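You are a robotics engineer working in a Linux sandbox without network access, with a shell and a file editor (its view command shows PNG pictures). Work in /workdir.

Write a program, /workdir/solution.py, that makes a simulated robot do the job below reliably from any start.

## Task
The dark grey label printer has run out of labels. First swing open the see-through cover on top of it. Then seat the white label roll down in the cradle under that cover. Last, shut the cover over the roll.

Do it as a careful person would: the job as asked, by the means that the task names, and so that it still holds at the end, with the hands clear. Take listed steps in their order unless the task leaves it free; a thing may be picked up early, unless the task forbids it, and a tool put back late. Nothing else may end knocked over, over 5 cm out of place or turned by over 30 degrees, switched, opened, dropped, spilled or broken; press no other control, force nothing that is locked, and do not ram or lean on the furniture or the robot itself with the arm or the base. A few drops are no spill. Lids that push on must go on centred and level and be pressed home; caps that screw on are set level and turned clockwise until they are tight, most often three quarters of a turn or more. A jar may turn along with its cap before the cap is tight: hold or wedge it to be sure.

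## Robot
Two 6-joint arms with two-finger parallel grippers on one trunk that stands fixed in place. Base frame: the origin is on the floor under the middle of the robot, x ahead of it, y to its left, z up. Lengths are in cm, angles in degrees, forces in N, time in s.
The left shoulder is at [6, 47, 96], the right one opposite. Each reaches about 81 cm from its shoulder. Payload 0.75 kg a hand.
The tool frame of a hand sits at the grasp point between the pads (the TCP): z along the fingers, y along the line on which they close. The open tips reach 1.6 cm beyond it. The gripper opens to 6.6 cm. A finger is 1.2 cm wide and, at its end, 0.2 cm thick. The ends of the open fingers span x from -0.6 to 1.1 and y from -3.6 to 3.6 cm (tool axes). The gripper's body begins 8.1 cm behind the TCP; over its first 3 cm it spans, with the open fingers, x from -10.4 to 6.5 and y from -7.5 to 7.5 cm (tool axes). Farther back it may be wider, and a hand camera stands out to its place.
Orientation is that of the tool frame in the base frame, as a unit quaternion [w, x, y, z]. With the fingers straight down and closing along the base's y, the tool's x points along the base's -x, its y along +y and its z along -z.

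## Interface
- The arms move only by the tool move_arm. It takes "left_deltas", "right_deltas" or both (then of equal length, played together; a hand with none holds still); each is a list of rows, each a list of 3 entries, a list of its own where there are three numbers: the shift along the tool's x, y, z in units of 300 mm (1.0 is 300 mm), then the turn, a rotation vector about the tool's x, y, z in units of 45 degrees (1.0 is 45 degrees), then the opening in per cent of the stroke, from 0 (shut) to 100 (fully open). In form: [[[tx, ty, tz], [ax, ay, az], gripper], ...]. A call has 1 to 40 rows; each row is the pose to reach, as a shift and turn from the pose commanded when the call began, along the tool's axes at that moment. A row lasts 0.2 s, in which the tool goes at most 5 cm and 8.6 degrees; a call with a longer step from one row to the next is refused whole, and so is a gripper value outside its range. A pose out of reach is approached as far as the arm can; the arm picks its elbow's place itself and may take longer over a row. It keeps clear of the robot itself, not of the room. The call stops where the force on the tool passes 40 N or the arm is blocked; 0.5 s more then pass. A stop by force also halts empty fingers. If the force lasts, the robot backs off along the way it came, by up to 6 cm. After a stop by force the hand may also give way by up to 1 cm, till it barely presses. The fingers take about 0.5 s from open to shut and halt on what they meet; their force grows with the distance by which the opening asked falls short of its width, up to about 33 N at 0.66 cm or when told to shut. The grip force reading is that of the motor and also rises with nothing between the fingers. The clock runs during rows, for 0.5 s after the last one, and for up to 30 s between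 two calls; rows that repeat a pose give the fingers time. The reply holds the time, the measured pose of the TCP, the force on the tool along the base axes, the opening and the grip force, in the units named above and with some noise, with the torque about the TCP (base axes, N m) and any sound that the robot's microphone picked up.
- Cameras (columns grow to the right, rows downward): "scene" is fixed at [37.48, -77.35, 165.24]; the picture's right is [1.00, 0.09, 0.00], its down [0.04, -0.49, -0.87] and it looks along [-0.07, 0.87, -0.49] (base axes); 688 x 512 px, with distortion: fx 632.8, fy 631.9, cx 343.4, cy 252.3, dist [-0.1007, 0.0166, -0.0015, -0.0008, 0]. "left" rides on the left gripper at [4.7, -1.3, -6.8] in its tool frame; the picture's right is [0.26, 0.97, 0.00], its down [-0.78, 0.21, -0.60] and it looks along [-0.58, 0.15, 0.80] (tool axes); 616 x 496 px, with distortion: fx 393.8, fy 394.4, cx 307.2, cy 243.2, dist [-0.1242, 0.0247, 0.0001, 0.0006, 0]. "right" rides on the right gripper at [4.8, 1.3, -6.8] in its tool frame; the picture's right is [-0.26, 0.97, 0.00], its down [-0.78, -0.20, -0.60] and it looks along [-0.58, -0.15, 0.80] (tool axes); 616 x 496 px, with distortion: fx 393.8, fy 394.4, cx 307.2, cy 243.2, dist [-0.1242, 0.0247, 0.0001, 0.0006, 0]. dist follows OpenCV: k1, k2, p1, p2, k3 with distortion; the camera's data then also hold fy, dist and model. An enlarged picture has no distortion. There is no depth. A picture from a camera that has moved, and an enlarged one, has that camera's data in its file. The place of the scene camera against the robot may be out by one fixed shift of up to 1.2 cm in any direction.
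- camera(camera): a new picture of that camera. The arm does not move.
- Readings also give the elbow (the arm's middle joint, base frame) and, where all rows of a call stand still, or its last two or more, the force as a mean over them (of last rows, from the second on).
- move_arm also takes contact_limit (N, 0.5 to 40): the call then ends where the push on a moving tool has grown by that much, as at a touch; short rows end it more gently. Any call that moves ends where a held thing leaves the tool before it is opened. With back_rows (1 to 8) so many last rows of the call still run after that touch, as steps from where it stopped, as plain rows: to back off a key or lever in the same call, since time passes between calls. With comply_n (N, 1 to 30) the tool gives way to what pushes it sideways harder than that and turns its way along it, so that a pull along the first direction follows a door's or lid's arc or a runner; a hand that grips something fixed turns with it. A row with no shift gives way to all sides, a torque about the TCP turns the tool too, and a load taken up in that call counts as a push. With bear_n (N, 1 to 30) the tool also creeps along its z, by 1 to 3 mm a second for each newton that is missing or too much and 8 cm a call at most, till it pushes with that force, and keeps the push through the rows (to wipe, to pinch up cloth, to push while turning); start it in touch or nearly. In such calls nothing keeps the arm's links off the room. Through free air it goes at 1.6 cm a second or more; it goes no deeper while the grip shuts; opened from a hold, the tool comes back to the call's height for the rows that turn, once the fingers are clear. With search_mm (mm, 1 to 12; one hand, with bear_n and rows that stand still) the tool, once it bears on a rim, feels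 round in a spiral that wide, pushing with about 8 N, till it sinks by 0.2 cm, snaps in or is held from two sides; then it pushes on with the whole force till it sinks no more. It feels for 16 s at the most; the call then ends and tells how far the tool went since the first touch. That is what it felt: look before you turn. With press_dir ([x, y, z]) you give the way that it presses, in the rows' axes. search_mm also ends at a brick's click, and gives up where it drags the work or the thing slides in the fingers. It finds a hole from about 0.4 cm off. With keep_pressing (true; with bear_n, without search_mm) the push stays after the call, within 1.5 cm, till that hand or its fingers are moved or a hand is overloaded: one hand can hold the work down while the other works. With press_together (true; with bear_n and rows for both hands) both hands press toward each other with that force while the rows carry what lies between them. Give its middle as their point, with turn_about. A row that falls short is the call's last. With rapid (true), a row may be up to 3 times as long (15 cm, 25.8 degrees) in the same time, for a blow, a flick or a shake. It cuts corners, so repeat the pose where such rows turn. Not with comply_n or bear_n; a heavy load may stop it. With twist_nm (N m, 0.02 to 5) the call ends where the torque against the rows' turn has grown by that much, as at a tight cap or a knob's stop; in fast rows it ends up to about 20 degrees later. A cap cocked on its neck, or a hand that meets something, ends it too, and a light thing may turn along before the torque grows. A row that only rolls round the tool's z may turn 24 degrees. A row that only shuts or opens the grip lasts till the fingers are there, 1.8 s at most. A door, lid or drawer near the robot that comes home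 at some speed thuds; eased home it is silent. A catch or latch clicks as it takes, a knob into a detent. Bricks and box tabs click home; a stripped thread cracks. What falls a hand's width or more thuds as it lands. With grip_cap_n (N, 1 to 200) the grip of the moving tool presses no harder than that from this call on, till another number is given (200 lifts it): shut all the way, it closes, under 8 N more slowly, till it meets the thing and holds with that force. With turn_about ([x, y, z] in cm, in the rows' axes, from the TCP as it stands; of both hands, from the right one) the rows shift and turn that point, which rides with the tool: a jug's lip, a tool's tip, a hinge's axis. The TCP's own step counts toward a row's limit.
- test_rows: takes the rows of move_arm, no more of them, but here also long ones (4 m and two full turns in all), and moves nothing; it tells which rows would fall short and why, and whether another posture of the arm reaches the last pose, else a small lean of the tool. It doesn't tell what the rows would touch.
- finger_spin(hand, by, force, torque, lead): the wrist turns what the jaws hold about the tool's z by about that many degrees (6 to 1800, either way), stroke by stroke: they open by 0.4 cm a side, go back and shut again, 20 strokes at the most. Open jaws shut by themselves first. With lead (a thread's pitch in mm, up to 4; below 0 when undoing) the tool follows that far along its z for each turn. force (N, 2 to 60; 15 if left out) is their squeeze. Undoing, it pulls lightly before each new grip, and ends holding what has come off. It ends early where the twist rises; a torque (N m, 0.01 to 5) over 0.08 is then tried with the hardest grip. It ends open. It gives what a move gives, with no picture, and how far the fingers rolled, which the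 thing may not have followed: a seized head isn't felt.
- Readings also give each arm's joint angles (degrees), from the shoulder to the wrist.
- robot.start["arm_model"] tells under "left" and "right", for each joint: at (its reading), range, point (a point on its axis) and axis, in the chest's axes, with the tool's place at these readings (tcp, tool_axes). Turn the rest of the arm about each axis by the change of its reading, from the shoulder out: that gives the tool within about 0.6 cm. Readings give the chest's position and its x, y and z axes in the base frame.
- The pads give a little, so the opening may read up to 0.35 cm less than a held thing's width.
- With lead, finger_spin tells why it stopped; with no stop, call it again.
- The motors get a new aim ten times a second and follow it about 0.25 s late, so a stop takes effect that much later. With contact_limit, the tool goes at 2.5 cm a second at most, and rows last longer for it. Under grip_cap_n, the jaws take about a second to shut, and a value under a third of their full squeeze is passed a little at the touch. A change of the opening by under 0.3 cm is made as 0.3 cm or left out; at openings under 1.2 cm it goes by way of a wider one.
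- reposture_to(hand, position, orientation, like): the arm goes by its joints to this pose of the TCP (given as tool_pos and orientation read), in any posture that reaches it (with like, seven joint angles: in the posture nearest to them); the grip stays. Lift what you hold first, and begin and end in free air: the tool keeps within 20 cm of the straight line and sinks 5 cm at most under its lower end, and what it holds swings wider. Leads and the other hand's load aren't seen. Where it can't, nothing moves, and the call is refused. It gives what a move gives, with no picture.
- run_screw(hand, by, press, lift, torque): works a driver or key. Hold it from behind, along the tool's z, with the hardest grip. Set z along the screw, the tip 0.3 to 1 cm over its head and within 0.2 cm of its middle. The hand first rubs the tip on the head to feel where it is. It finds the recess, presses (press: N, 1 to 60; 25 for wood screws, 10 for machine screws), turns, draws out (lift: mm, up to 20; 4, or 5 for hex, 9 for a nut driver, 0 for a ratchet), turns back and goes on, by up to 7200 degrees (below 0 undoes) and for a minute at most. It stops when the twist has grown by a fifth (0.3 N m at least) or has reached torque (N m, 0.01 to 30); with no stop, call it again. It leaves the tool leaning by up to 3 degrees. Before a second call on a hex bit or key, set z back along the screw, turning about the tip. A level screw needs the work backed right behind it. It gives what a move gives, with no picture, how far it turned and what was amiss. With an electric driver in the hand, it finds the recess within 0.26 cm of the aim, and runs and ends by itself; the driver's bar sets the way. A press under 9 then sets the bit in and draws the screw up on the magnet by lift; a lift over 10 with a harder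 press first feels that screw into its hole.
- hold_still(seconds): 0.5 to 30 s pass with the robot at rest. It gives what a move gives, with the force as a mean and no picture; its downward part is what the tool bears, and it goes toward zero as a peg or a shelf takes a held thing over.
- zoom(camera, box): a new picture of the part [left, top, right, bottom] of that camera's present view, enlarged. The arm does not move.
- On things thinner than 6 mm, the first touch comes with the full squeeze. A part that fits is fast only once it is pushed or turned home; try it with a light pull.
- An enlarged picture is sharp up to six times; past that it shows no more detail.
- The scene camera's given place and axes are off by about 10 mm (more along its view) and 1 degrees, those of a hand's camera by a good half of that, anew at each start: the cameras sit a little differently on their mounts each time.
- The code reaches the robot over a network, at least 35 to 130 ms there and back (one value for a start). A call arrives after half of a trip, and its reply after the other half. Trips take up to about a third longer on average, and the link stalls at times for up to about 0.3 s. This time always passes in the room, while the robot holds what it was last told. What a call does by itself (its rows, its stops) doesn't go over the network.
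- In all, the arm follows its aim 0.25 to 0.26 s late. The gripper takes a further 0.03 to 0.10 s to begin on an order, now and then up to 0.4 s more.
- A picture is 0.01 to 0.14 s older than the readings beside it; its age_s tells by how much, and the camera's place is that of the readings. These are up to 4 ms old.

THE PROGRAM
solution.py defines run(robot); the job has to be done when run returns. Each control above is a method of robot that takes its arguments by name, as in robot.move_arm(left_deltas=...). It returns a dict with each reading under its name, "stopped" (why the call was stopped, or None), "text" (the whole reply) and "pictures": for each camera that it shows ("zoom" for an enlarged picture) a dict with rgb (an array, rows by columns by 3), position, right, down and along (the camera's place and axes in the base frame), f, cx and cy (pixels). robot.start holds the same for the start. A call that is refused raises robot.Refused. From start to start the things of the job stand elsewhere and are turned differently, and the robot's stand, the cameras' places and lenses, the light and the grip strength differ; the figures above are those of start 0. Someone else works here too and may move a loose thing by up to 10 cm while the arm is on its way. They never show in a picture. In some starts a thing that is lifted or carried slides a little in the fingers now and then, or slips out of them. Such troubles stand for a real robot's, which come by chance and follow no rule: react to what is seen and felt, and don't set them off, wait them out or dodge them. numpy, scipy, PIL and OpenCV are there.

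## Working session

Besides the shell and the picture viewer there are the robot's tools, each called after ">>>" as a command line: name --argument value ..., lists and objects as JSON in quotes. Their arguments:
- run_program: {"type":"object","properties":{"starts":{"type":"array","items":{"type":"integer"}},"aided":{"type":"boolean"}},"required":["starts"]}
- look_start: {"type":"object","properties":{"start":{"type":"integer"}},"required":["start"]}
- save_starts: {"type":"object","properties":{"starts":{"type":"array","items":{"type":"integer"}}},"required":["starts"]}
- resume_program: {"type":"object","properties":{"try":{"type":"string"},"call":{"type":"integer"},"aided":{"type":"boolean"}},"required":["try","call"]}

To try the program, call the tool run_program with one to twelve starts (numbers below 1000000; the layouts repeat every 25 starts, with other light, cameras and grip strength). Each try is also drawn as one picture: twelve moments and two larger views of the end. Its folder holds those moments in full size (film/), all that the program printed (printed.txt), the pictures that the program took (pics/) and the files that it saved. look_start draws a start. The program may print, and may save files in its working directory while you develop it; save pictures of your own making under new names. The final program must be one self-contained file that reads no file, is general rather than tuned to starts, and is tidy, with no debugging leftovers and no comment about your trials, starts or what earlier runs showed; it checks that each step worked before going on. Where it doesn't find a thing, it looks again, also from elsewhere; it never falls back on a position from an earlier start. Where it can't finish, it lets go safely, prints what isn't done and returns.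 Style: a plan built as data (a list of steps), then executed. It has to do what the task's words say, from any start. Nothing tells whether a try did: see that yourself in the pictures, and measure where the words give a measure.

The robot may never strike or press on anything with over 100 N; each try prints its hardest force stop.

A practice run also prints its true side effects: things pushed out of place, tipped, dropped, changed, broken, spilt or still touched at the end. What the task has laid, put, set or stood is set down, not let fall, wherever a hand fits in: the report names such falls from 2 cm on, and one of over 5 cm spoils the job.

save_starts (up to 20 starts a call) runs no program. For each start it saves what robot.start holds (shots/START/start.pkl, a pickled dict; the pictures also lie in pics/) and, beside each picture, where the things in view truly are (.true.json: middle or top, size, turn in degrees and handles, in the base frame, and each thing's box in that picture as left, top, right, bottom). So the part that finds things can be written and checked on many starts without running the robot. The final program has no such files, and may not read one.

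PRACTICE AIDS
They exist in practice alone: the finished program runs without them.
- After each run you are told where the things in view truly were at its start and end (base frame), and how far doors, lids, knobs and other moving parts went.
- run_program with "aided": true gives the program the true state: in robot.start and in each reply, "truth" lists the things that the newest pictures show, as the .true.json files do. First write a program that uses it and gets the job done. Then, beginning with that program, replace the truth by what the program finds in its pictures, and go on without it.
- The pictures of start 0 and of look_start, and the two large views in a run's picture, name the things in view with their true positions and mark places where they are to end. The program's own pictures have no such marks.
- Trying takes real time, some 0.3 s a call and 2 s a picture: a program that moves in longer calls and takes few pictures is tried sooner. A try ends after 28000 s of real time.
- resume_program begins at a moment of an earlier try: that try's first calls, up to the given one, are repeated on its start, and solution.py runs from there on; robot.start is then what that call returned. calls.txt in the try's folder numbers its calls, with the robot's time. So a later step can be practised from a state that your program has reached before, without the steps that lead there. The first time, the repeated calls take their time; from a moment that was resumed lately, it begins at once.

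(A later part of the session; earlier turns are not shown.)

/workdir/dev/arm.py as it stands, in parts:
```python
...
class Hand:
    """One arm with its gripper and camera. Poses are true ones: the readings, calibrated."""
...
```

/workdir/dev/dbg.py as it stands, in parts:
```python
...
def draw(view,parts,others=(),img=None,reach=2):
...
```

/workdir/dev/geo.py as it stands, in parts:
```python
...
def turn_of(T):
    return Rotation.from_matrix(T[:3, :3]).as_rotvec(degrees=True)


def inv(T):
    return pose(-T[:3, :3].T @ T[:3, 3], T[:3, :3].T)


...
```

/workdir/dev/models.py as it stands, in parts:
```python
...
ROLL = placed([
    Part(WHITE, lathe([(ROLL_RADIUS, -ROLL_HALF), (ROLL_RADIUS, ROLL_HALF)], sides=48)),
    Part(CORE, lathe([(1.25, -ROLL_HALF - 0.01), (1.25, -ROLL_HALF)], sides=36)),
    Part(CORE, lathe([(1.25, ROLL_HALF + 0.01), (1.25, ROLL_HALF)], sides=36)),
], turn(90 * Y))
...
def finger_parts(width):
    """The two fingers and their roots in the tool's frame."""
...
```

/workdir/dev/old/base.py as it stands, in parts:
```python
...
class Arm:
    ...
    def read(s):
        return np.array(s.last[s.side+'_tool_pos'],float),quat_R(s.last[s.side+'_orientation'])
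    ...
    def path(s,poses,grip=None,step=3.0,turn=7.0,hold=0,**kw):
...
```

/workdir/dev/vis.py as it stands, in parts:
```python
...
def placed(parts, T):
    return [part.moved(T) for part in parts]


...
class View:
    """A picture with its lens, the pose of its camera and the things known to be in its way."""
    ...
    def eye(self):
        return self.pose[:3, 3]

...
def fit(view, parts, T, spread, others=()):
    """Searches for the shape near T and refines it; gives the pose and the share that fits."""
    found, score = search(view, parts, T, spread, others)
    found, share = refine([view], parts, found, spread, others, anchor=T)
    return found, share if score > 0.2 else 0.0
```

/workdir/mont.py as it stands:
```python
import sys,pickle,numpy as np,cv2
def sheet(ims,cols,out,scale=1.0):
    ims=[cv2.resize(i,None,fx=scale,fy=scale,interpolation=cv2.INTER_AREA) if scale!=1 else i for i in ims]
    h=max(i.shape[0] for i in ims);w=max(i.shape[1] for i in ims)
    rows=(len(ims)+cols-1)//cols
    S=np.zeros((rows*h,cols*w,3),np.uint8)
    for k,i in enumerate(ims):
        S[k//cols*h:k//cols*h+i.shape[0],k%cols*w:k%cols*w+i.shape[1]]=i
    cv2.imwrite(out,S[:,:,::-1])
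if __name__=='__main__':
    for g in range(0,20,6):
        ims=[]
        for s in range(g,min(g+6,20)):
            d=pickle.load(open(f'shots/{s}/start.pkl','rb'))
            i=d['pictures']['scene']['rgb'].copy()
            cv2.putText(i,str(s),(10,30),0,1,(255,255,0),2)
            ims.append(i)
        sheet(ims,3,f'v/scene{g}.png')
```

>>> run_program --starts '[1,2,3,4,5,6,7,9,10,11]' --aided true

```text
start 1: the program crashed; ended at 132 s after 82 calls; force stops 1, the hardest at 44 N; side effects: label roll is still touched; picture: runs/014_start1/film.png
truly, at the start (base frame, cm): label printer roll cover middle [48.0, 6.1, 104.2], turned to -0.0 degrees (shut 0.0, open 90.0); label roll middle [35.7, 30.7, 93.1], turned -27.0 degrees; label printer roll cradle top [48.0, 4.8, 98.5], turned -180.0 degrees; label printer print button middle [43.5, 13.5, 98.8], slid to -0.0 (shut 0.0, open 0.4); label printer product dial middle [52.2, 13.0, 99.6], turned to 0.0 degrees (shut 0.0, open 120.0); label printer middle [48.0, 11.7, 96.2], turned -180.0 degrees; label printer cord middle [53.3, -2.1, 92.0]
truly, at the end (base frame, cm): label printer roll cover middle [48.2, -5.1, 105.1], turned to 90.0 degrees (shut 0.0, open 90.0); label roll middle [48.2, 5.2, 103.4], turned 4.0 degrees; label printer product dial middle [52.3, 13.2, 99.6], turned to 0.0 degrees (shut 0.0, open 120.0); label printer middle [48.1, 11.9, 96.2], turned -180.0 degrees; label printer cord middle [53.4, -2.1, 92.1]; wax marker middle [61.2, -12.3, 91.3], turned -158.0 degrees; label printer plug middle [70.0, -3.0, 92.1], turned -89.0 degrees; wipes tub middle [83.0, -13.5, 100.2], turned -82.0 degrees; wipes tub lid middle [82.9, -13.5, 111.4], turned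 to -0.0 degrees (shut 0.0, open 120.0); briquette press ram middle [73.0, 40.5, 109.2], slid to 0.0 (shut -0.2, open 5.0); briquette mould middle [73.0, 42.5, 99.5], turned -90.0 degrees
truly, parts that move: label printer roll cover turns from 0 (shut) to 90 (open) degrees: -0 at the start, -0 to 90 on the way, 90 at the end; label printer print button slides from 0 (shut) to 4 (open) mm: -0 at the start, -0 to -0 on the way, -0 at the end; label printer product dial turns from 0 (shut) to 120 (open) degrees: 0 at the start, 0 to 0 on the way, 0 at the end; briquette press ram slides from -2 (shut) to 50 (open) mm: 0 at the start, 0 to 0 on the way, 0 at the end; wipes tub lid turns from 0 (shut) to 120 (open) degrees: -0 at the start, -0 to -0 on the way, -0 at the end
Traceback (most recent call last):
  File "solution.py", line 971, in run
    step()
    ~~~~^^
  File "solution.py", line 928, in seat
    hand.settle(over(height))
    ~~~~~~~~~~~^^^^^^^^^^^^^^
  File "solution.py", line 664, in settle
    self.follow([goal])
    ~~~~~~~~~~~^^^^^^^^
  File "solution.py", line 656, in follow
    self.drive(path[1:], **options)
    ~~~~~~~~~~^^^^^^^^^^^^^^^^^^^^^
  File "solution.py", line 629, in drive
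    raise Trouble("the arm met something")
<run_path>.Trouble: the arm met something

start 2: the program crashed; ended at 37 s after 15 calls; force stops 0; side effects: none; picture: runs/014_start2/film.png
truly, at the start (base frame, cm): label printer roll cover middle [48.0, 1.1, 104.2], turned to -0.0 degrees (shut 0.0, open 90.0); label roll middle [35.9, 37.1, 93.1], turned 127.0 degrees; label printer product dial middle [52.2, 8.0, 99.6], turned to 0.0 degrees (shut 0.0, open 120.0); label printer middle [48.0, 6.7, 96.2], turned -180.0 degrees
truly, at the end (base frame, cm): label printer roll cover middle [48.0, 1.1, 104.2], turned to -0.0 degrees (shut 0.0, open 90.0); label roll middle [35.9, 37.1, 93.1], turned 127.0 degrees; label printer print button middle [43.5, 8.5, 98.8], slid to -0.0 (shut 0.0, open 0.4); label printer middle [48.0, 6.7, 96.2], turned -180.0 degrees; label printer product dial middle [52.2, 8.0, 99.6], turned to 0.0 degrees (shut 0.0, open 120.0); label printer cord middle [53.3, -7.1, 92.0]; wax marker middle [61.2, -17.3, 91.3], turned -158.0 degrees; label printer plug middle [69.9, -8.0, 92.1], turned -90.0 degrees
truly, parts that move: label printer roll cover turns from 0 (shut) to 90 (open) degrees: -0 at the start, -0 to -0 on the way, -0 at the end; label printer product dial turns from 0 (shut) to 120 (open) degrees: 0 at the start, 0 to 0 on the way, 0 at the end; briquette press ram slides from -2 (shut) to 50 (open) mm: 0 at the start, 0 to 0 on the way, 0 at the end; label printer print button slides from 0 (shut) to 4 (open) mm: -0 at the start, -0 to -0 on the way, -0 at the end
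Traceback (most recent call last):
  File "solution.py", line 971, in run
    step()
    ~~~~^^
  File "solution.py", line 844, in survey
    hand.find_mount(pictures)
    ~~~~~~~~~~~~~~~^^^^^^^^^^
  File "solution.py", line 691, in find_mount
    raise Trouble("the fingers can't be made out")
<run_path>.Trouble: the fingers can't be made out

start 3: the program crashed; ended at 127 s after 79 calls; force stops 1, the hardest at 44 N; side effects: label roll is still touched; picture: runs/014_start3/film.png
truly, at the start (base frame, cm): label printer roll cover middle [48.0, 6.1, 104.2], turned to -0.0 degrees (shut 0.0, open 90.0); label roll middle [43.9, 44.0, 93.1], turned 59.0 degrees; label printer roll cradle top [48.0, 4.8, 98.5], turned -180.0 degrees; label printer print button middle [43.5, 13.5, 98.8], slid to -0.0 (shut 0.0, open 0.4); label printer product dial middle [52.2, 13.0, 99.6], turned to 0.0 degrees (shut 0.0, open 120.0); label printer middle [48.0, 11.7, 96.2], turned -180.0 degrees; label printer cord middle [53.3, -2.1, 92.0]
truly, at the end (base frame, cm): label printer roll cover middle [48.0, -5.1, 105.2], turned to 89.2 degrees (shut 0.0, open 90.0); label roll middle [48.2, 4.9, 103.4], turned 7.0 degrees; label printer product dial middle [52.2, 13.0, 99.6], turned to 0.0 degrees (shut 0.0, open 120.0); label printer middle [48.0, 11.8, 96.2], turned 180.0 degrees; label printer print button middle [43.5, 13.5, 98.9], slid to -0.0 (shut 0.0, open 0.4); label printer cord middle [53.3, -2.0, 91.9]; wax marker middle [61.2, -12.3, 91.3], turned -158.0 degrees; label printer plug middle [69.8, -3.0, 92.1], turned -90.0 degrees; wipes tub middle [83.0, -13.5, 100.2], turned -82.0 degrees; wipes tub lid middle [82.9, -13.5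, 111.4], turned to -0.0 degrees (shut 0.0, open 120.0); briquette press ram middle [73.0, 40.5, 109.2], slid to 0.0 (shut -0.2, open 5.0); briquette mould middle [73.0, 42.5, 99.5], turned -90.0 degrees
truly, parts that move: label printer roll cover turns from 0 (shut) to 90 (open) degrees: -0 at the start, -0 to 89.2 on the way, 89.2 at the end; label printer print button slides from 0 (shut) to 4 (open) mm: -0 at the start, -0 to -0 on the way, -0 at the end; label printer product dial turns from 0 (shut) to 120 (open) degrees: 0 at the start, 0 to 0 on the way, 0 at the end; briquette press ram slides from -2 (shut) to 50 (open) mm: 0 at the start, 0 to 0 on the way, 0 at the end; wipes tub lid turns from 0 (shut) to 120 (open) degrees: -0 at the start, -0 to -0 on the way, -0 at the end
Traceback (most recent call last):
  File "solution.py", line 971, in run
    step()
    ~~~~^^
  File "solution.py", line 927, in seat
    hand.follow([over(height)], 0.7)
    ~~~~~~~~~~~^^^^^^^^^^^^^^^^^^^^^
  File "solution.py", line 656, in follow
    self.drive(path[1:], **options)
    ~~~~~~~~~~^^^^^^^^^^^^^^^^^^^^^
  File "solution.py", line 629, in drive
    raise Trouble("the arm met something")
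<run_path>.Trouble: the arm met something

start 4: the program ran to its end; ended at 166 s after 93 calls; force stops 0; side effects: none; picture: runs/014_start4/film.png
truly, at the start (base frame, cm): label printer roll cover middle [43.0, 6.1, 104.2], turned to -0.0 degrees (shut 0.0, open 90.0); label roll middle [36.8, 32.1, 93.1], turned -122.0 degrees; label printer print button middle [38.5, 13.5, 98.8], slid to -0.0 (shut 0.0, open 0.4); label printer product dial middle [47.2, 13.0, 99.6], turned to 0.0 degrees (shut 0.0, open 120.0); label printer middle [43.0, 11.7, 96.2], turned -180.0 degrees; label printer cord middle [48.3, -2.1, 92.0]; folded newspaper middle [69.7, -34.5, 114.9], turned -90.0 degrees; folded newspaper middle [69.8, -35.0, 112.7], turned 88.0 degrees; folded newspaper middle [69.8, -34.9, 110.5], turned -92.0 degrees; rumpled newspaper middle [70.0, -34.5, 116.9], turned -87.0 degrees; rumpled newspaper middle [69.0, -56.5, 104.6], turned -90.0 degrees; folded newspaper middle [70.1, -34.9, 106.2], turned -88.0 degrees; folded newspaper middle [70.4, -34.1, 108.4], turned 90.0 degrees; folded newspaper middle [69.5, -56.6, 101.8], turned -90.0 degrees; folded newspaper middle [70.3, -34.3, 104.0], turned -92.0 degrees; folded newspaper middle [69.6, -57.1, 99.6], turned -88.0 degrees
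truly, at the end (base frame, cm): label printer roll cover middle [43.0, 6.2, 104.2], turned to -0.0 degrees (shut 0.0, open 90.0); label roll middle [42.8, 5.0, 101.6], turned -180.0 degrees; label printer print button middle [38.5, 13.5, 98.9], slid to -0.0 (shut 0.0, open 0.4); label printer middle [43.0, 11.8, 96.2], turned 180.0 degrees; label printer product dial middle [47.2, 13.0, 99.6], turned to 0.0 degrees (shut 0.0, open 120.0); label printer cord middle [48.3, -2.1, 92.0]; wax marker middle [56.2, -12.3, 91.3], turned -158.0 degrees; folded newspaper middle [69.7, -34.5, 114.9], turned -90.0 degrees; folded newspaper middle [69.8, -35.0, 112.7], turned 88.0 degrees; folded newspaper middle [69.8, -34.9, 110.5], turned -92.0 degrees; rumpled newspaper middle [70.0, -34.5, 116.9], turned -87.0 degrees; rumpled newspaper middle [69.0, -56.5, 104.6], turned -90.0 degrees; label printer plug middle [64.9, -3.0, 92.1], turned -90.0 degrees; folded newspaper middle [70.1, -34.9, 106.2], turned -88.0 degrees; folded newspaper middle [70.4, -34.1, 108.4], turned 90.0 degrees; folded newspaper middle [69.5, -56.6, 101.8], turned -90.0 degrees
truly, parts that move: label printer roll cover turns from 0 (shut) to 90 (open) degrees: -0 at the start, -0 to 88.8 on the way, -0 at the end; label printer print button slides from 0 (shut) to 4 (open) mm: -0 at the start, -0 to -0 on the way, -0 at the end; label printer product dial turns from 0 (shut) to 120 (open) degrees: 0 at the start, 0 to 0 on the way, 0 at the end; briquette press ram slides from -2 (shut) to 50 (open) mm: 0 at the start, 0 to 0 on the way, 0 at the end; wipes tub lid turns from 0 (shut) to 120 (open) degrees: -0 at the start, -0 to -0 on the way, -0 at the end

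start 5: the program ran to its end; ended at 161 s after 89 calls; force stops 0; side effects: none; picture: runs/014_start5/film.png
truly, at the start (base frame, cm): label printer roll cover middle [48.0, 6.1, 104.2], turned to -0.0 degrees (shut 0.0, open 90.0); label roll middle [46.5, 41.9, 93.1], turned -169.0 degrees; label printer print button middle [43.5, 13.5, 98.8], slid to -0.0 (shut 0.0, open 0.4); label printer product dial middle [52.2, 13.0, 99.6], turned to 0.0 degrees (shut 0.0, open 120.0); label printer middle [48.0, 11.7, 96.2], turned -180.0 degrees; label printer cord middle [53.3, -2.1, 92.0]
truly, at the end (base frame, cm): label printer roll cover middle [48.0, 6.2, 104.2], turned to -0.0 degrees (shut 0.0, open 90.0); label roll middle [48.0, 4.9, 101.6], turned 180.0 degrees; label printer print button middle [43.5, 13.6, 98.9], slid to -0.0 (shut 0.0, open 0.4); label printer middle [48.0, 11.8, 96.2], turned 180.0 degrees; label printer product dial middle [52.2, 13.0, 99.6], turned to 0.0 degrees (shut 0.0, open 120.0); label printer cord middle [53.2, -2.0, 91.9]; wax marker middle [61.2, -12.3, 91.3], turned -158.0 degrees; label printer plug middle [69.8, -3.0, 92.1], turned -90.0 degrees
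truly, parts that move: label printer roll cover turns from 0 (shut) to 90 (open) degrees: -0 at the start, -0 to 89.6 on the way, -0 at the end; label printer print button slides from 0 (shut) to 4 (open) mm: -0 at the start, -0 to -0 on the way, -0 at the end; label printer product dial turns from 0 (shut) to 120 (open) degrees: 0 at the start, 0 to 0 on the way, 0 at the end; briquette press ram slides from -2 (shut) to 50 (open) mm: 0 at the start, 0 to 0 on the way, 0 at the end; wipes tub lid turns from 0 (shut) to 120 (open) degrees: -0 at the start, -0 to -0 on the way, -0 at the end

start 6: the program ran to its end; ended at 193 s after 110 calls; force stops 0; side effects: none; picture: runs/014_start6/film.png
truly, at the start (base frame, cm): label printer roll cover middle [48.0, 1.1, 104.2], turned to -0.0 degrees (shut 0.0, open 90.0); label roll middle [35.6, 34.5, 93.1], turned 73.0 degrees; label printer roll cradle top [48.0, -0.2, 98.5], turned -180.0 degrees; label printer print button middle [43.5, 8.5, 98.8], slid to -0.0 (shut 0.0, open 0.4); briquette press ram middle [73.0, 35.5, 109.2], slid to 0.0 (shut -0.2, open 5.0)
truly, at the end (base frame, cm): label printer roll cover middle [47.9, 1.3, 104.2], turned to -0.0 degrees (shut 0.0, open 90.0); label roll middle [47.9, -0.1, 101.6], turned 180.0 degrees; label printer roll cradle top [47.9, -0.1, 98.5], turned 180.0 degrees; label printer print button middle [43.5, 8.6, 98.9], slid to -0.0 (shut 0.0, open 0.4); label printer middle [48.0, 6.9, 96.2], turned 180.0 degrees; label printer product dial middle [52.2, 8.1, 99.6], turned to 0.0 degrees (shut 0.0, open 120.0); label printer cord middle [53.2, -7.0, 91.9]; wax marker middle [61.2, -17.3, 91.3], turned -158.0 degrees; label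 printer plug middle [69.8, -8.0, 92.1], turned -90.0 degrees
truly, parts that move: label printer roll cover turns from 0 (shut) to 90 (open) degrees: -0 at the start, -0 to 90 on the way, -0 at the end; label printer print button slides from 0 (shut) to 4 (open) mm: -0 at the start, -0 to -0 on the way, -0 at the end; briquette press ram slides from -2 (shut) to 50 (open) mm: 0 at the start, 0 to 0 on the way, 0 at the end; label printer product dial turns from 0 (shut) to 120 (open) degrees: 0 at the start, 0 to 0 on the way, 0 at the end; wipes tub lid turns from 0 (shut) to 120 (open) degrees: -0 at the start, -0 to -0 on the way, -0 at the end

start 7: the program ran to its end; ended at 147 s after 79 calls; force stops 0; side effects: none; picture: runs/014_start7/film.png
truly, at the start (base frame, cm): label printer roll cover middle [43.0, 6.1, 104.2], turned to -0.0 degrees (shut 0.0, open 90.0); label roll middle [34.6, 37.1, 93.1], turned 57.0 degrees; label printer print button middle [38.5, 13.5, 98.8], slid to -0.0 (shut 0.0, open 0.4); label printer product dial middle [47.2, 13.0, 99.6], turned to 0.0 degrees (shut 0.0, open 120.0); label printer middle [43.0, 11.7, 96.2], turned -180.0 degrees; label printer cord middle [48.3, -2.1, 92.0]; folded newspaper middle [69.8, -35.0, 112.7], turned 88.0 degrees; rumpled newspaper middle [69.0, -56.5, 104.6], turned -90.0 degrees; folded newspaper middle [69.8, -34.9, 110.5], turned -92.0 degrees; folded newspaper middle [69.5, -56.6, 101.8], turned -90.0 degrees; folded newspaper middle [70.1, -34.9, 106.2], turned -88.0 degrees; folded newspaper middle [70.4, -34.1, 108.4], turned 90.0 degrees; folded newspaper middle [69.6, -57.1, 99.6], turned -88.0 degrees; folded newspaper middle [70.3, -34.3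, 104.0], turned -92.0 degrees; folded newspaper middle [68.8, -57.1, 97.4], turned -88.0 degrees; folded newspaper middle [70.4, -34.1, 101.8], turned 90.0 degrees
truly, at the end (base frame, cm): label printer roll cover middle [43.0, 6.2, 104.2], turned to -0.0 degrees (shut 0.0, open 90.0); label roll middle [43.0, 4.9, 101.6], turned 0.0 degrees; label printer print button middle [38.5, 13.6, 98.9], slid to -0.0 (shut 0.0, open 0.4); label printer middle [43.0, 11.8, 96.2], turned 180.0 degrees; label printer product dial middle [47.2, 13.0, 99.6], turned to 0.0 degrees (shut 0.0, open 120.0); label printer cord middle [48.3, -2.1, 91.9]; wax marker middle [56.2, -12.3, 91.3], turned -158.0 degrees; folded newspaper middle [69.7, -34.5, 114.9], turned -90.0 degrees; folded newspaper middle [69.8, -35.0, 112.7], turned 88.0 degrees; rumpled newspaper middle [69.0, -56.5, 104.6], turned -90.0 degrees; folded newspaper middle [69.8, -34.9, 110.5], turned -92.0 degrees; folded newspaper middle [69.5, -56.6, 101.8], turned -90.0 degrees; folded newspaper middle [70.1, -34.9, 106.2], turned -88.0 degrees; folded newspaper middle [70.4, -34.1, 108.4], turned 90.0 degrees; folded newspaper middle [69.6, -57.1, 99.6], turned -88.0 degrees; folded newspaper middle [70.3, -34.3, 104.0], turned -92.0 degrees
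truly, parts that move: label printer roll cover turns from 0 (shut) to 90 (open) degrees: -0 at the start, -0 to 90 on the way, -0 at the end; label printer print button slides from 0 (shut) to 4 (open) mm: -0 at the start, -0 to -0 on the way, -0 at the end; label printer product dial turns from 0 (shut) to 120 (open) degrees: 0 at the start, 0 to 0 on the way, 0 at the end; briquette press ram slides from -2 (shut) to 50 (open) mm: 0 at the start, 0 to 0 on the way, 0 at the end; wipes tub lid turns from 0 (shut) to 120 (open) degrees: -0 at the start, -0 to -0 on the way, -0 at the end

start 9: the program ran to its end; ended at 171 s after 99 calls; force stops 0; side effects: none; picture: runs/014_start9/film.png
truly, at the start (base frame, cm): label printer roll cover middle [48.0, 6.1, 104.2], turned to -0.0 degrees (shut 0.0, open 90.0); label roll middle [50.1, 33.5, 93.1], turned -172.0 degrees; label printer print button middle [43.5, 13.5, 98.8], slid to -0.0 (shut 0.0, open 0.4); label printer product dial middle [52.2, 13.0, 99.6], turned to 0.0 degrees (shut 0.0, open 120.0); label printer middle [48.0, 11.7, 96.2], turned -180.0 degrees
truly, at the end (base frame, cm): label printer roll cover middle [47.9, 6.3, 104.2], turned to -0.0 degrees (shut 0.0, open 90.0); label roll middle [47.9, 4.8, 101.6], turned 179.0 degrees; label printer print button middle [43.5, 13.7, 98.9], slid to -0.0 (shut 0.0, open 0.4); label printer middle [48.0, 11.9, 96.2], turned 179.0 degrees; label printer product dial middle [52.2, 13.1, 99.6], turned to 0.0 degrees (shut 0.0, open 120.0); label printer cord middle [53.1, -2.0, 91.7]; wax marker middle [61.2, -12.3, 91.3], turned -158.0 degrees; label printer plug middle [69.7, -3.0, 92.1], turned -90.0 degrees
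truly, parts that move: label printer roll cover turns from 0 (shut) to 90 (open) degrees: -0 at the start, -0 to 90 on the way, -0 at the end; label printer print button slides from 0 (shut) to 4 (open) mm: -0 at the start, -0 to -0 on the way, -0 at the end; label printer product dial turns from 0 (shut) to 120 (open) degrees: 0 at the start, 0 to 0 on the way, 0 at the end; briquette press ram slides from -2 (shut) to 50 (open) mm: 0 at the start, 0 to 0 on the way, 0 at the end; wipes tub lid turns from 0 (shut) to 120 (open) degrees: -0 at the start, -0 to -0 on the way, -0 at the end

start 10: the program crashed; ended at 54 s after 28 calls; force stops 1, the hardest at 40 N; side effects: printer cover is still touched; picture: runs/014_start10/film.png
truly, at the start (base frame, cm): label printer roll cover middle [43.0, 6.1, 104.2], turned to -0.0 degrees (shut 0.0, open 90.0); label roll middle [43.3, 41.8, 93.1], turned 113.0 degrees; label printer print button middle [38.5, 13.5, 98.8], slid to -0.0 (shut 0.0, open 0.4); label printer product dial middle [47.2, 13.0, 99.6], turned to 0.0 degrees (shut 0.0, open 120.0); label printer middle [43.0, 11.7, 96.2], turned -180.0 degrees; folded newspaper middle [69.7, -34.5, 114.9], turned -90.0 degrees; folded newspaper middle [69.8, -35.0, 112.7], turned 88.0 degrees; rumpled newspaper middle [69.0, -56.5, 104.6], turned -90.0 degrees; folded newspaper middle [69.8, -34.9, 110.5], turned -92.0 degrees; rumpled newspaper middle [70.0, -34.5, 116.9], turned -87.0 degrees; folded newspaper middle [69.5, -56.6, 101.8], turned -90.0 degrees; label printer cord middle [48.3, -2.1, 92.0]; folded newspaper middle [70.1, -34.9, 106.2], turned -88.0 degrees; folded newspaper middle [70.4, -34.1, 108.4], turned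 90.0 degrees; folded newspaper middle [69.6, -57.1, 99.6], turned -88.0 degrees; folded newspaper middle [70.3, -34.3, 104.0], turned -92.0 degrees
truly, at the end (base frame, cm): label printer roll cover middle [43.0, 5.6, 104.9], turned to 6.6 degrees (shut 0.0, open 90.0); label roll middle [43.3, 41.8, 93.1], turned 113.0 degrees; label printer print button middle [38.5, 13.6, 98.9], slid to -0.0 (shut 0.0, open 0.4); label printer middle [43.0, 11.8, 96.2], turned 180.0 degrees; label printer product dial middle [47.2, 13.0, 99.6], turned to 0.0 degrees (shut 0.0, open 120.0); label printer cord middle [48.2, -2.0, 91.9]; wax marker middle [56.2, -12.3, 91.3], turned -158.0 degrees; label printer plug middle [64.8, -3.0, 92.1], turned -90.0 degrees; folded newspaper middle [69.7, -34.5, 114.9], turned -90.0 degrees; folded newspaper middle [69.8, -35.0, 112.7], turned 88.0 degrees; rumpled newspaper middle [69.0, -56.5, 104.6], turned -90.0 degrees; folded newspaper middle [69.8, -34.9, 110.5], turned -92.0 degrees; rumpled newspaper middle [70.0, -34.5, 116.9], turned -87.0 degrees; folded newspaper middle [69.5, -56.6, 101.8], turned -90.0 degrees; folded newspaper middle [70.1, -34.9, 106.2], turned -88.0 degrees; folded newspaper middle [70.4, -34.1, 108.4], turned 90.0 degrees
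truly, parts that move: label printer roll cover turns from 0 (shut) to 90 (open) degrees: -0 at the start, -0 to 6.6 on the way, 6.6 at the end; label printer print button slides from 0 (shut) to 4 (open) mm: -0 at the start, -0 to -0 on the way, -0 at the end; label printer product dial turns from 0 (shut) to 120 (open) degrees: 0 at the start, 0 to 0 on the way, 0 at the end; briquette press ram slides from -2 (shut) to 50 (open) mm: 0 at the start, 0 to 0 on the way, 0 at the end
Traceback (most recent call last):
  File "solution.py", line 971, in run
    step()
    ~~~~^^
  File "solution.py", line 871, in unlatch
    raise Trouble("the cover's catch holds")
<run_path>.Trouble: the cover's catch holds

start 11: the program ran to its end; ended at 162 s after 95 calls; force stops 0; side effects: none; picture: runs/014_start11/film.png
truly, at the start (base frame, cm): label printer roll cover middle [48.0, 1.1, 104.2], turned to -0.0 degrees (shut 0.0, open 90.0); label roll middle [51.8, 29.5, 93.1], turned -7.0 degrees; label printer print button middle [43.5, 8.5, 98.8], slid to -0.0 (shut 0.0, open 0.4); label printer product dial middle [52.2, 8.0, 99.6], turned to 0.0 degrees (shut 0.0, open 120.0); label printer middle [48.0, 6.7, 96.2], turned -180.0 degrees
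truly, at the end (base frame, cm): label printer roll cover middle [47.9, 1.3, 104.2], turned to -0.0 degrees (shut 0.0, open 90.0); label roll middle [47.8, -0.1, 101.6], turned 0.0 degrees; label printer print button middle [43.5, 8.6, 98.9], slid to -0.0 (shut 0.0, open 0.4); label printer middle [48.0, 6.9, 96.2], turned 180.0 degrees; label printer product dial middle [52.2, 8.1, 99.6], turned to 0.0 degrees (shut 0.0, open 120.0); label printer cord middle [53.2, -7.0, 91.8]; wax marker middle [61.2, -17.3, 91.3], turned -158.0 degrees; label printer plug middle [69.8, -8.0, 92.1], turned -90.0 degrees
truly, parts that move: label printer roll cover turns from 0 (shut) to 90 (open) degrees: -0 at the start, -0 to 90 on the way, -0 at the end; label printer print button slides from 0 (shut) to 4 (open) mm: -0 at the start, -0 to -0 on the way, -0 at the end; label printer product dial turns from 0 (shut) to 120 (open) degrees: 0 at the start, 0 to 0 on the way, 0 at the end; briquette press ram slides from -2 (shut) to 50 (open) mm: 0 at the start, 0 to 0 on the way, 0 at the end; wipes tub lid turns from 0 (shut) to 120 (open) degrees: -0 at the start, -0 to -0 on the way, -0 at the end
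```

```bash
cd /workdir; for s in 1 3 10 2; do echo "== $s"; grep -v '^survey' runs/014_start$s/notes.txt | cut -c1-190; done; for s in 4 5 6 7 9 11; do echo "== $s"; grep -E '^(pry|press|printer|!!|calib)' runs/014_start$s/notes.txt | cut -c1-90; done
```

```text
== 1
-- find_printer call 0 
-- survey call 1 
calibration [0.03 0.06 0.04 0.03 0.05 0.05] [ 0.15  0.13  0.27 -0.93 -0.68 -1.04 -0.03  0.03  0.03 -0.03  0.01 -0.02 -0.09 -0.17 -0.01 -0.89 -0.22 -0.23] [47.3  -0.03 98.29] [0.   0.   0.07]
-- unlatch call 16 T: cover -0.0 printer ([48.0, 11.7], -180.0) roll ([35.7, 30.7, 93.1], -27.0, 0)
pry 2.23 None
-- swing_open call 28 T: cover 7.4 printer ([48.0, 11.8], 179.0) roll ([35.7, 30.7, 93.1], -27.0, 0)
printer 0.93 [-0.09  0.07 -0.02] [-0.02  0.18 -0.63] cover 89.95 0.83
-- find_roll call 34 T: cover 90.0 printer ([48.0, 11.8], 180.0) roll ([35.7, 30.7, 93.1], -27.0, 0)
-- pick_up call 36 T: cover 90.0 printer ([48.0, 11.8], 180.0) roll ([35.7, 30.7, 93.1], -27.0, 0)
roll 1.00 [ 0.1  -0.15 -0.02] [-0.   -0.14 -1.31]
roll 1.00 [-0.01 -0.02  0.01] [ 0.   -0.05  0.04]
grip 6.11 33.1
-- seat call 58 T: cover 90.0 printer ([48.0, 11.8], 180.0) roll ([35.4, 30.7, 98.4], -28.0, 10)
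height 6 [0.05 1.72 5.7 ]
height 4.60 [0.12 1.44 4.6 ]
height 3 [-0.3   0.49  3.16]
!! 81 stopped in row 2 (left hand): the force on the tool passed its limit at 44 N (the readings are from after the stop); the commanded pose is now the measured one None
-- end call 82 T: cover 90.0 printer ([48.1, 11.9], -180.0) roll ([48.2, 5.2, 103.4], 4.0, 39)
== 3
-- find_printer call 0 
-- survey call 1 
calibration [0.02 0.04 0.04 0.05 0.05 0.05] [-1.3  -0.02  0.03 -0.2  -0.54 -2.3   0.   -0.01  0.05 -0.02  0.01  0.01 -0.11  0.07  0.07 -1.89 -1.08  0.44] [47.47  0.01 98.96] [0.   0.   1.49]
-- unlatch call 16 T: cover -0.0 printer ([48.0, 11.7], -180.0) roll ([43.9, 44.0, 93.1], 59.0, 0)
pry 2.04 None
-- swing_open call 25 T: cover 6.5 printer ([48.0, 11.8], 180.0) roll ([43.9, 44.0, 93.1], 59.0, 0)
printer 0.91 [0.03 0.06 0.04] [-0.1  -0.02 -0.21] cover 89.49 0.81
-- find_roll call 31 T: cover 88.9 printer ([48.0, 11.8], 180.0) roll ([43.9, 44.0, 93.1], 59.0, 0)
-- pick_up call 33 T: cover 88.9 printer ([48.0, 11.8], 180.0) roll ([43.9, 44.0, 93.1], 59.0, 0)
roll 1.00 [ 0.29  0.09 -0.08] [ 0.   -0.06  2.2 ]
roll 1.00 [ 0.04  0.01 -0.01] [ 0.   -0.05 -0.05]
grip 6.12 32.8
-- seat call 50 T: cover 88.9 printer ([48.0, 11.8], 180.0) roll ([44.0, 43.9, 98.8], 58.0, 0)
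height 6 [0.09 1.85 5.65]
height 4.60 [-0.11  1.36  4.31]
height 3 [-0.03  1.09  2.78]
height 1.50 [0.19 0.44 2.43]
!! 78 stopped in row 3 (left hand): the force on the tool passed its limit at 44 N (the readings are from after the stop); the commanded pose is now the measured one None
-- end call 79 T: cover 89.2 printer ([48.0, 11.8], 180.0) roll ([48.2, 4.9, 103.4], 7.0, 37)
== 10
-- find_printer call 0 
-- survey call 1 
calibration [0.04 0.04 0.04 0.06 0.06 0.07] [-0.85  0.32 -0.32  2.89 -1.37 -0.81  0.04 -0.06  0.02 -0.01  0.   -0.02 -0.4  -0.02  0.04  0.17  0.42 -1.7 ] [43.85  0.15 96.79] [0.   0.   0.17]
-- unlatch call 16 T: cover -0.0 printer ([43.0, 11.7], -180.0) roll ([43.3, 41.8, 93.1], 113.0, 0)
!! 27 stopped in row 1 (left hand): the force on the tool passed its limit at 40 N (the readings are from after the stop); the commanded pose is now the measured one None
pry 1.41 None
-- end call 28 T: cover 6.6 printer ([43.0, 11.8], 180.0) roll ([43.3, 41.8, 93.1], 113.0, 0)
== 2
-- find_printer call 0 
-- survey call 1 
-- end call 15 T: cover -0.0 printer ([48.0, 6.7], -180.0) roll ([35.9, 37.1, 93.1], 127.0, 0)
== 4
calibration [0.05 0.06 0.06 0.05 0.08 0.04] [-2.68  0.39  0.52  0.18 -0.95 -3.25  0.07 -0.
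pry 2.11 None
printer 0.89 [0.   0.02 0.03] [-0.12  0.01 -0.21] cover 89.38 0.79
!! 88 None click
press [ 0.27 -0.17  0.11] [ 6.3 -5.7 16.4] click
printer 0.81 [ 0.02  0.02 -0.  ] [0.01 0.08 0.17] cover -0.04 0.57
== 5
calibration [0.06 0.05 0.05 0.06 0.04 0.09] [-0.75  0.05 -0.24  1.56 -0.73 -1.02  0.11 -0.
pry 2.02 None
printer 0.95 [-0.05  0.07  0.03] [-0.06  0.01 -0.58] cover 89.71 0.88
press [ 0.23 -0.27  0.36] [10.3 -7.9 18.2] None
press [ 0.23 -0.25  0.32] [ 5.9 -5.  22.7] None
!! 84 None click
press [ 0.38 -0.32  0.04] [ 8.5 -6.1 26.5] click
printer 0.82 [ 0.04  0.05 -0.02] [ 0.02 -0.08  0.18] cover -0.02 0.61
== 6
calibration [0.06 0.04 0.04 0.07 0.04 0.03] [-1.53  0.2  -0.    5.91  0.76  0.46  0.2  -0.
pry 2.12 None
printer 0.92 [-0.18  0.07 -0.01] [-0.19 -0.   -0.87] cover 89.93 0.85
press [-0.02 -0.26  0.4 ] [ 11.  -12.   17.8] None
press [-0.02 -0.24  0.36] [ 7.2 -8.1 20.6] None
press [ 0.04 -0.29  0.31] [ 6.  -8.3 24.8] None
!! 105 None click
press [ 0.13 -0.24  0.03] [ 6.2 -5.4 28.8] click
printer 0.86 [ 0.11  0.04 -0.04] [-0.    0.1   0.62] cover -0.01 0.68
== 7
calibration [0.03 0.05 0.03 0.02 0.03 0.03] [-1.32  0.05  0.09 -0.15  2.61 -0.25  0.06  0.
pry 2.12 None
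printer 0.94 [0.   0.03 0.06] [-0.09 -0.12 -0.27] cover 89.94 0.88
press [ 0.27 -0.14  0.31] [ 7.  -7.2 17.6] None
press [ 0.3  -0.11  0.22] [ 5.7 -5.6 22.8] None
!! 74 None click
press [ 0.4  -0.17 -0.04] [ 4.6 -4.1 25.2] click
printer 0.81 [-0.    0.05 -0.1 ] [-0.08  0.11  0.21] cover -0.01 0.60
== 9
calibration [0.04 0.05 0.03 0.08 0.08 0.09] [-2.97  0.33 -0.27  3.29 -1.52 -2.4   0.14 -0.
pry 2.08 None
printer 0.92 [-0.14  0.16  0.04] [-0.02  0.01 -1.13] cover 89.91 0.85
press [ 0.52 -0.07  0.35] [ 8.6 -7.2 17.1] None
!! 94 None click
press [ 0.56 -0.06  0.21] [ 5.8 -2.9 18.5] click
printer 0.83 [ 0.04 -0.01  0.02] [-0.   -0.05  0.11] cover 0.02 0.65
== 11
calibration [0.07 0.05 0.04 0.03 0.11 0.09] [ 3.62 -0.38  0.52 -1.26 -2.68  2.54  0.1  -0.
pry 2.13 None
printer 0.93 [-0.12  0.14  0.04] [-0.07  0.1  -0.6 ] cover 89.94 0.85
press [0.34 0.09 0.45] [ 9.9 -9.1 18.5] None
press [0.33 0.11 0.41] [ 9.5 -9.1 21.9] None
press [0.44 0.03 0.38] [ 8.  -5.6 25.7] None
press [0.46 0.01 0.33] [ 6.9 -6.7 31.2] None
!! 90 None click
press [0.54 0.04 0.06] [ 6.1 -3.1 31.4] click
printer 0.84 [ 0.04 -0.02  0.02] [-0.01  0.04  0.23] cover 0.02 0.64
```

```bash
cd /workdir/dev; cat > rl.py <<'EOF'
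from job import *
import glob,json,os
def load(run):
    log=pickle.load(open(f'../runs/{run}/log.pkl','rb'))
    calls=[e for e in log if e['kind'] not in('note',)]
    shots=[e for e in calls if e['kind'] in('camera','zoom')]
    files=[f for f in sorted(glob.glob(f'../runs/{run}/pics/*.png')) if not os.path.basename(f).startswith('000')]
    assert len(files)==len(shots),(len(files),len(shots))
    for e,f in zip(shots,files): e['file']=f; e['cam']=e['kw']['camera']
    step=''
    for e in log:
        if e['kind']=='note' and e['text'].startswith('--'): step=e['text'].split()[1]
        e['step']=step
    return log,calls,shots
def pic(e):
    p=json.load(open(e['file'][:-3]+'json')); p['rgb']=cv2.imread(e['file'])[:,:,::-1].copy(); return p
class Fake: pass
def hand_at(run,calls,e):
    r=Fake(); r.start=dict(calls[0]['reply'],pictures={'left':json.load(open(f'../runs/{run}/pics/000_left.json'))})
    h=Hand(r,'left'); h.reply=e['reply']; s=e.get('state')
    if s: h.errors,h.mount,h.command,h.lags=s['errors'],s['mount'],s['command'],s['lags']
    return h
EOF
cat > a1.py <<'EOF'
from rl import *
import sys; sys.path.append('..')
from mont import sheet
ims=[]
for s in (1,3,4,5,6,7,9,11):
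    run=f'014_start{s}'; log,calls,shots=load(run)
    for e in shots:
        g=e['state']['grip']
        if e['cam']=='left' and g is not None:
            h=hand_at(run,calls,e); v=View(pic(e),h.mount,placed(finger_parts(h.width),np.eye(4)))
            T,sh=fit(v,ROLL,g,np.array([0,10,3,1,.3,1]))
            D=inv(g)@T
            print(s,e['n'],'w',h.width,'%.2f'%sh,D[:3,3],turn_of(D))
            if s in(1,3): ims.append(draw(v,placed(ROLL,T)))
sheet(ims,4,'../v/a.png',0.62)
EOF
export OMP_NUM_THREADS=1; python3 a1.py
```

```text
Traceback (most recent call last):
  File "/workdir/dev/a1.py", line 10, in <module>
    h=hand_at(run,calls,e); v=View(pic(e),h.mount,placed(finger_parts(h.width),np.eye(4)))
                                                                      ^^^^^^^
  File "/workdir/dev/arm.py", line 84, in width
    return float(self.reading("gripper_width"))
                 ~~~~~~~~~~~~^^^^^^^^^^^^^^^^^
  File "/workdir/dev/arm.py", line 76, in reading
    return np.array(self.reply[f"{self.side}_{name}"], float)
                    ~~~~~~~~~~^^^^^^^^^^^^^^^^^^^^^^^
KeyError: 'left_gripper_width'
```

View /workdir/v/a.png

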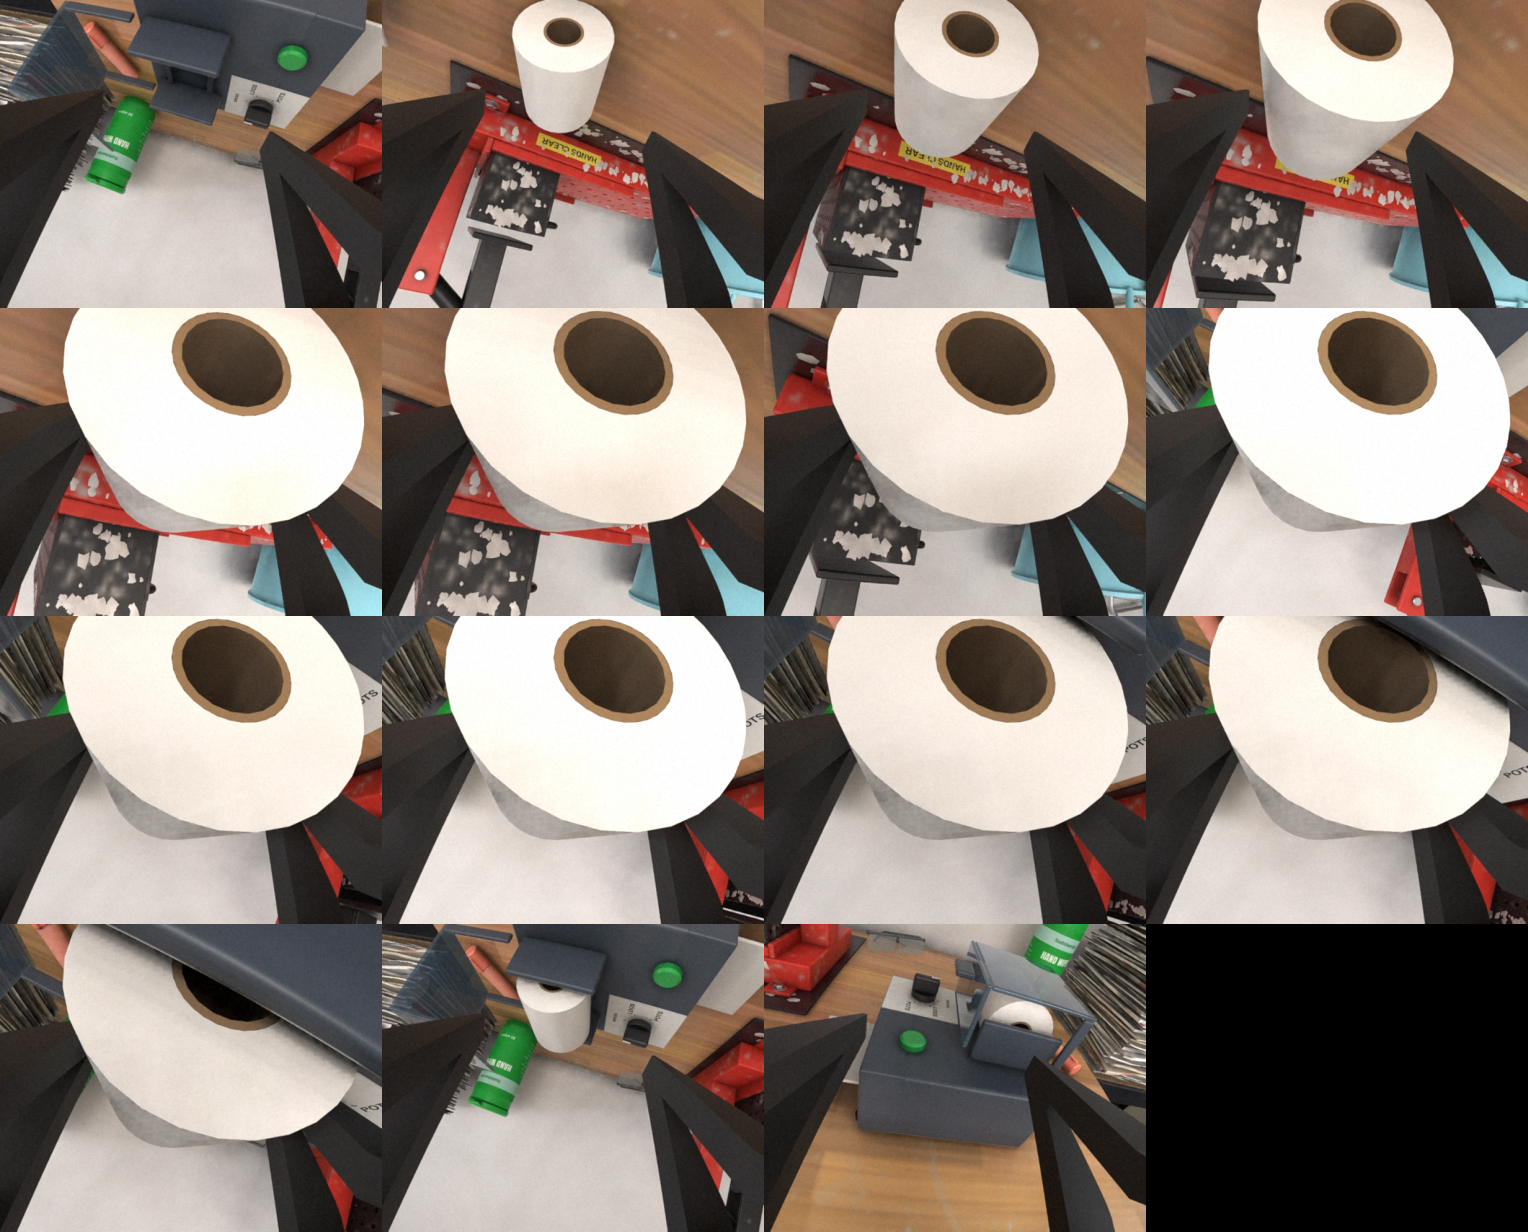

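```bash
cd /workdir/dev; python3 - <<'EOF'
s=open('rl.py').read()
s=s.replace("h.reply=e['reply'];","h.reply=[c for c in calls if c['n']<=e['n'] and 'left_tool_pos' in c['reply']][-1]['reply'];")
open('rl.py','w').write(s)
EOF
export OMP_NUM_THREADS=1; python3 a1.py
```

```text
1 55 w 6.11 0.85 [ 0.14  0.05 -0.  ] [ 0.   -0.07 -0.93]
1 57 w 6.11 0.85 [ 0.14  0.05 -0.17] [ 0.   -2.08 -0.48]
1 60 w 6.11 0.60 [ 0.1   0.05 -0.55] [ 0.   -5.74 -0.21]
1 63 w 6.11 0.70 [ 0.1   0.04 -0.72] [ 0.01 -7.23 -0.24]
3 47 w 6.12 0.72 [-0.05 -0.04  0.  ] [ 0.   -0.19  0.15]
3 49 w 6.12 0.32 [ 0.1  -0.25 -0.13] [ 0.    1.87 -2.72]
3 52 w 6.12 0.62 [-0.06 -0.04 -0.19] [ 0.   -3.15  0.04]
3 59 w 6.12 0.24 [-0.08 -0.08 -0.66] [-0.12 -5.64 -1.34]
4 42 w 6.11 0.91 [-0.02 -0.08  0.02] [ 0.    0.07 -0.21]
4 44 w 6.11 0.47 [ 0.05  0.01 -0.03] [-0.    1.02  1.09]
4 47 w 6.11 0.47 [-0.02 -0.09 -0.12] [ 0.01 -1.97 -0.06]
4 53 w 6.11 0.53 [ 0.   -0.08 -0.4 ] [ 0.   -5.58  0.11]
4 73 w 6.11 0.47 [-0.03 -0.08 -0.31] [-0.    0.29  0.19]
5 41 w 6.1 0.85 [-0.02  0.01  0.  ] [-0.   -0.07 -0.1 ]
5 43 w 6.1 0.16 [ 0.31  0.3  -0.21] [ 0.   -0.96  1.3 ]
5 46 w 6.1 0.16 [ 0.05  0.18 -0.54] [0.   0.38 2.37]
5 53 w 6.1 0.27 [ 0.13  0.02 -0.27] [-0.   -3.53  0.01]
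5 68 w 6.1 0.53 [-0.03  0.02 -0.23] [-0.    0.07  0.09]
6 57 w 6.12 0.07 [2.93 0.01 2.61] [  0.15 -12.39   2.19]
6 59 w 6.12 0.71 [-0.    0.01 -0.01] [ 0.   -0.1   0.08]
6 63 w 6.12 0.63 [0.01 0.02 0.04] [ 0.   -0.9   0.37]
6 68 w 6.12 0.64 [0.01 0.02 0.04] [ 0.   -0.9   0.31]
6 88 w 6.12 0.39 [-0.01  0.01 -0.01] [-0.   -0.36  0.18]
7 41 w 6.12 0.67 [-0.   -0.01  0.05] [-0.   -0.01  0.11]
7 43 w 6.12 0.63 [-0.   -0.01  0.05] [-0.   -0.07  0.17]
7 46 w 6.12 0.26 [0.11 0.19 0.28] [ 0.   -3.9   1.83]
7 53 w 6.12 0.20 [ 0.19  0.07 -0.04] [-0.    0.97 -1.13]
7 58 w 6.12 0.49 [-0.02 -0.03 -0.01] [ 0.    0.8  -0.08]
9 51 w 6.1 0.89 [0.01 0.04 0.01] [-0.    0.1   0.06]
9 53 w 6.1 0.87 [0.01 0.04 0.01] [-0.    0.08  0.07]
9 56 w 6.1 0.69 [0.01 0.04 0.01] [0.  0.  0.1]
9 63 w 6.1 0.69 [0.01 0.04 0.01] [ 0.   -0.01  0.03]
9 80 w 6.1 0.00 [ 0.2  -0.07  1.12] [  0.   -12.22  -0.72]
11 47 w 6.12 0.90 [-0.05  0.01  0.01] [-0.    0.03  0.24]
11 49 w 6.12 0.81 [-0.05  0.01  0.01] [-0.    0.02  0.19]
11 52 w 6.12 0.34 [ 0.08  0.17 -0.06] [0.   0.64 1.32]
11 55 w 6.12 0.60 [-0.05  0.01  0.02] [-0.   -0.14  0.19]
11 72 w 6.12 0.12 [ 0.54 -0.01 -0.01] [-0.    0.5  -0.06]
```

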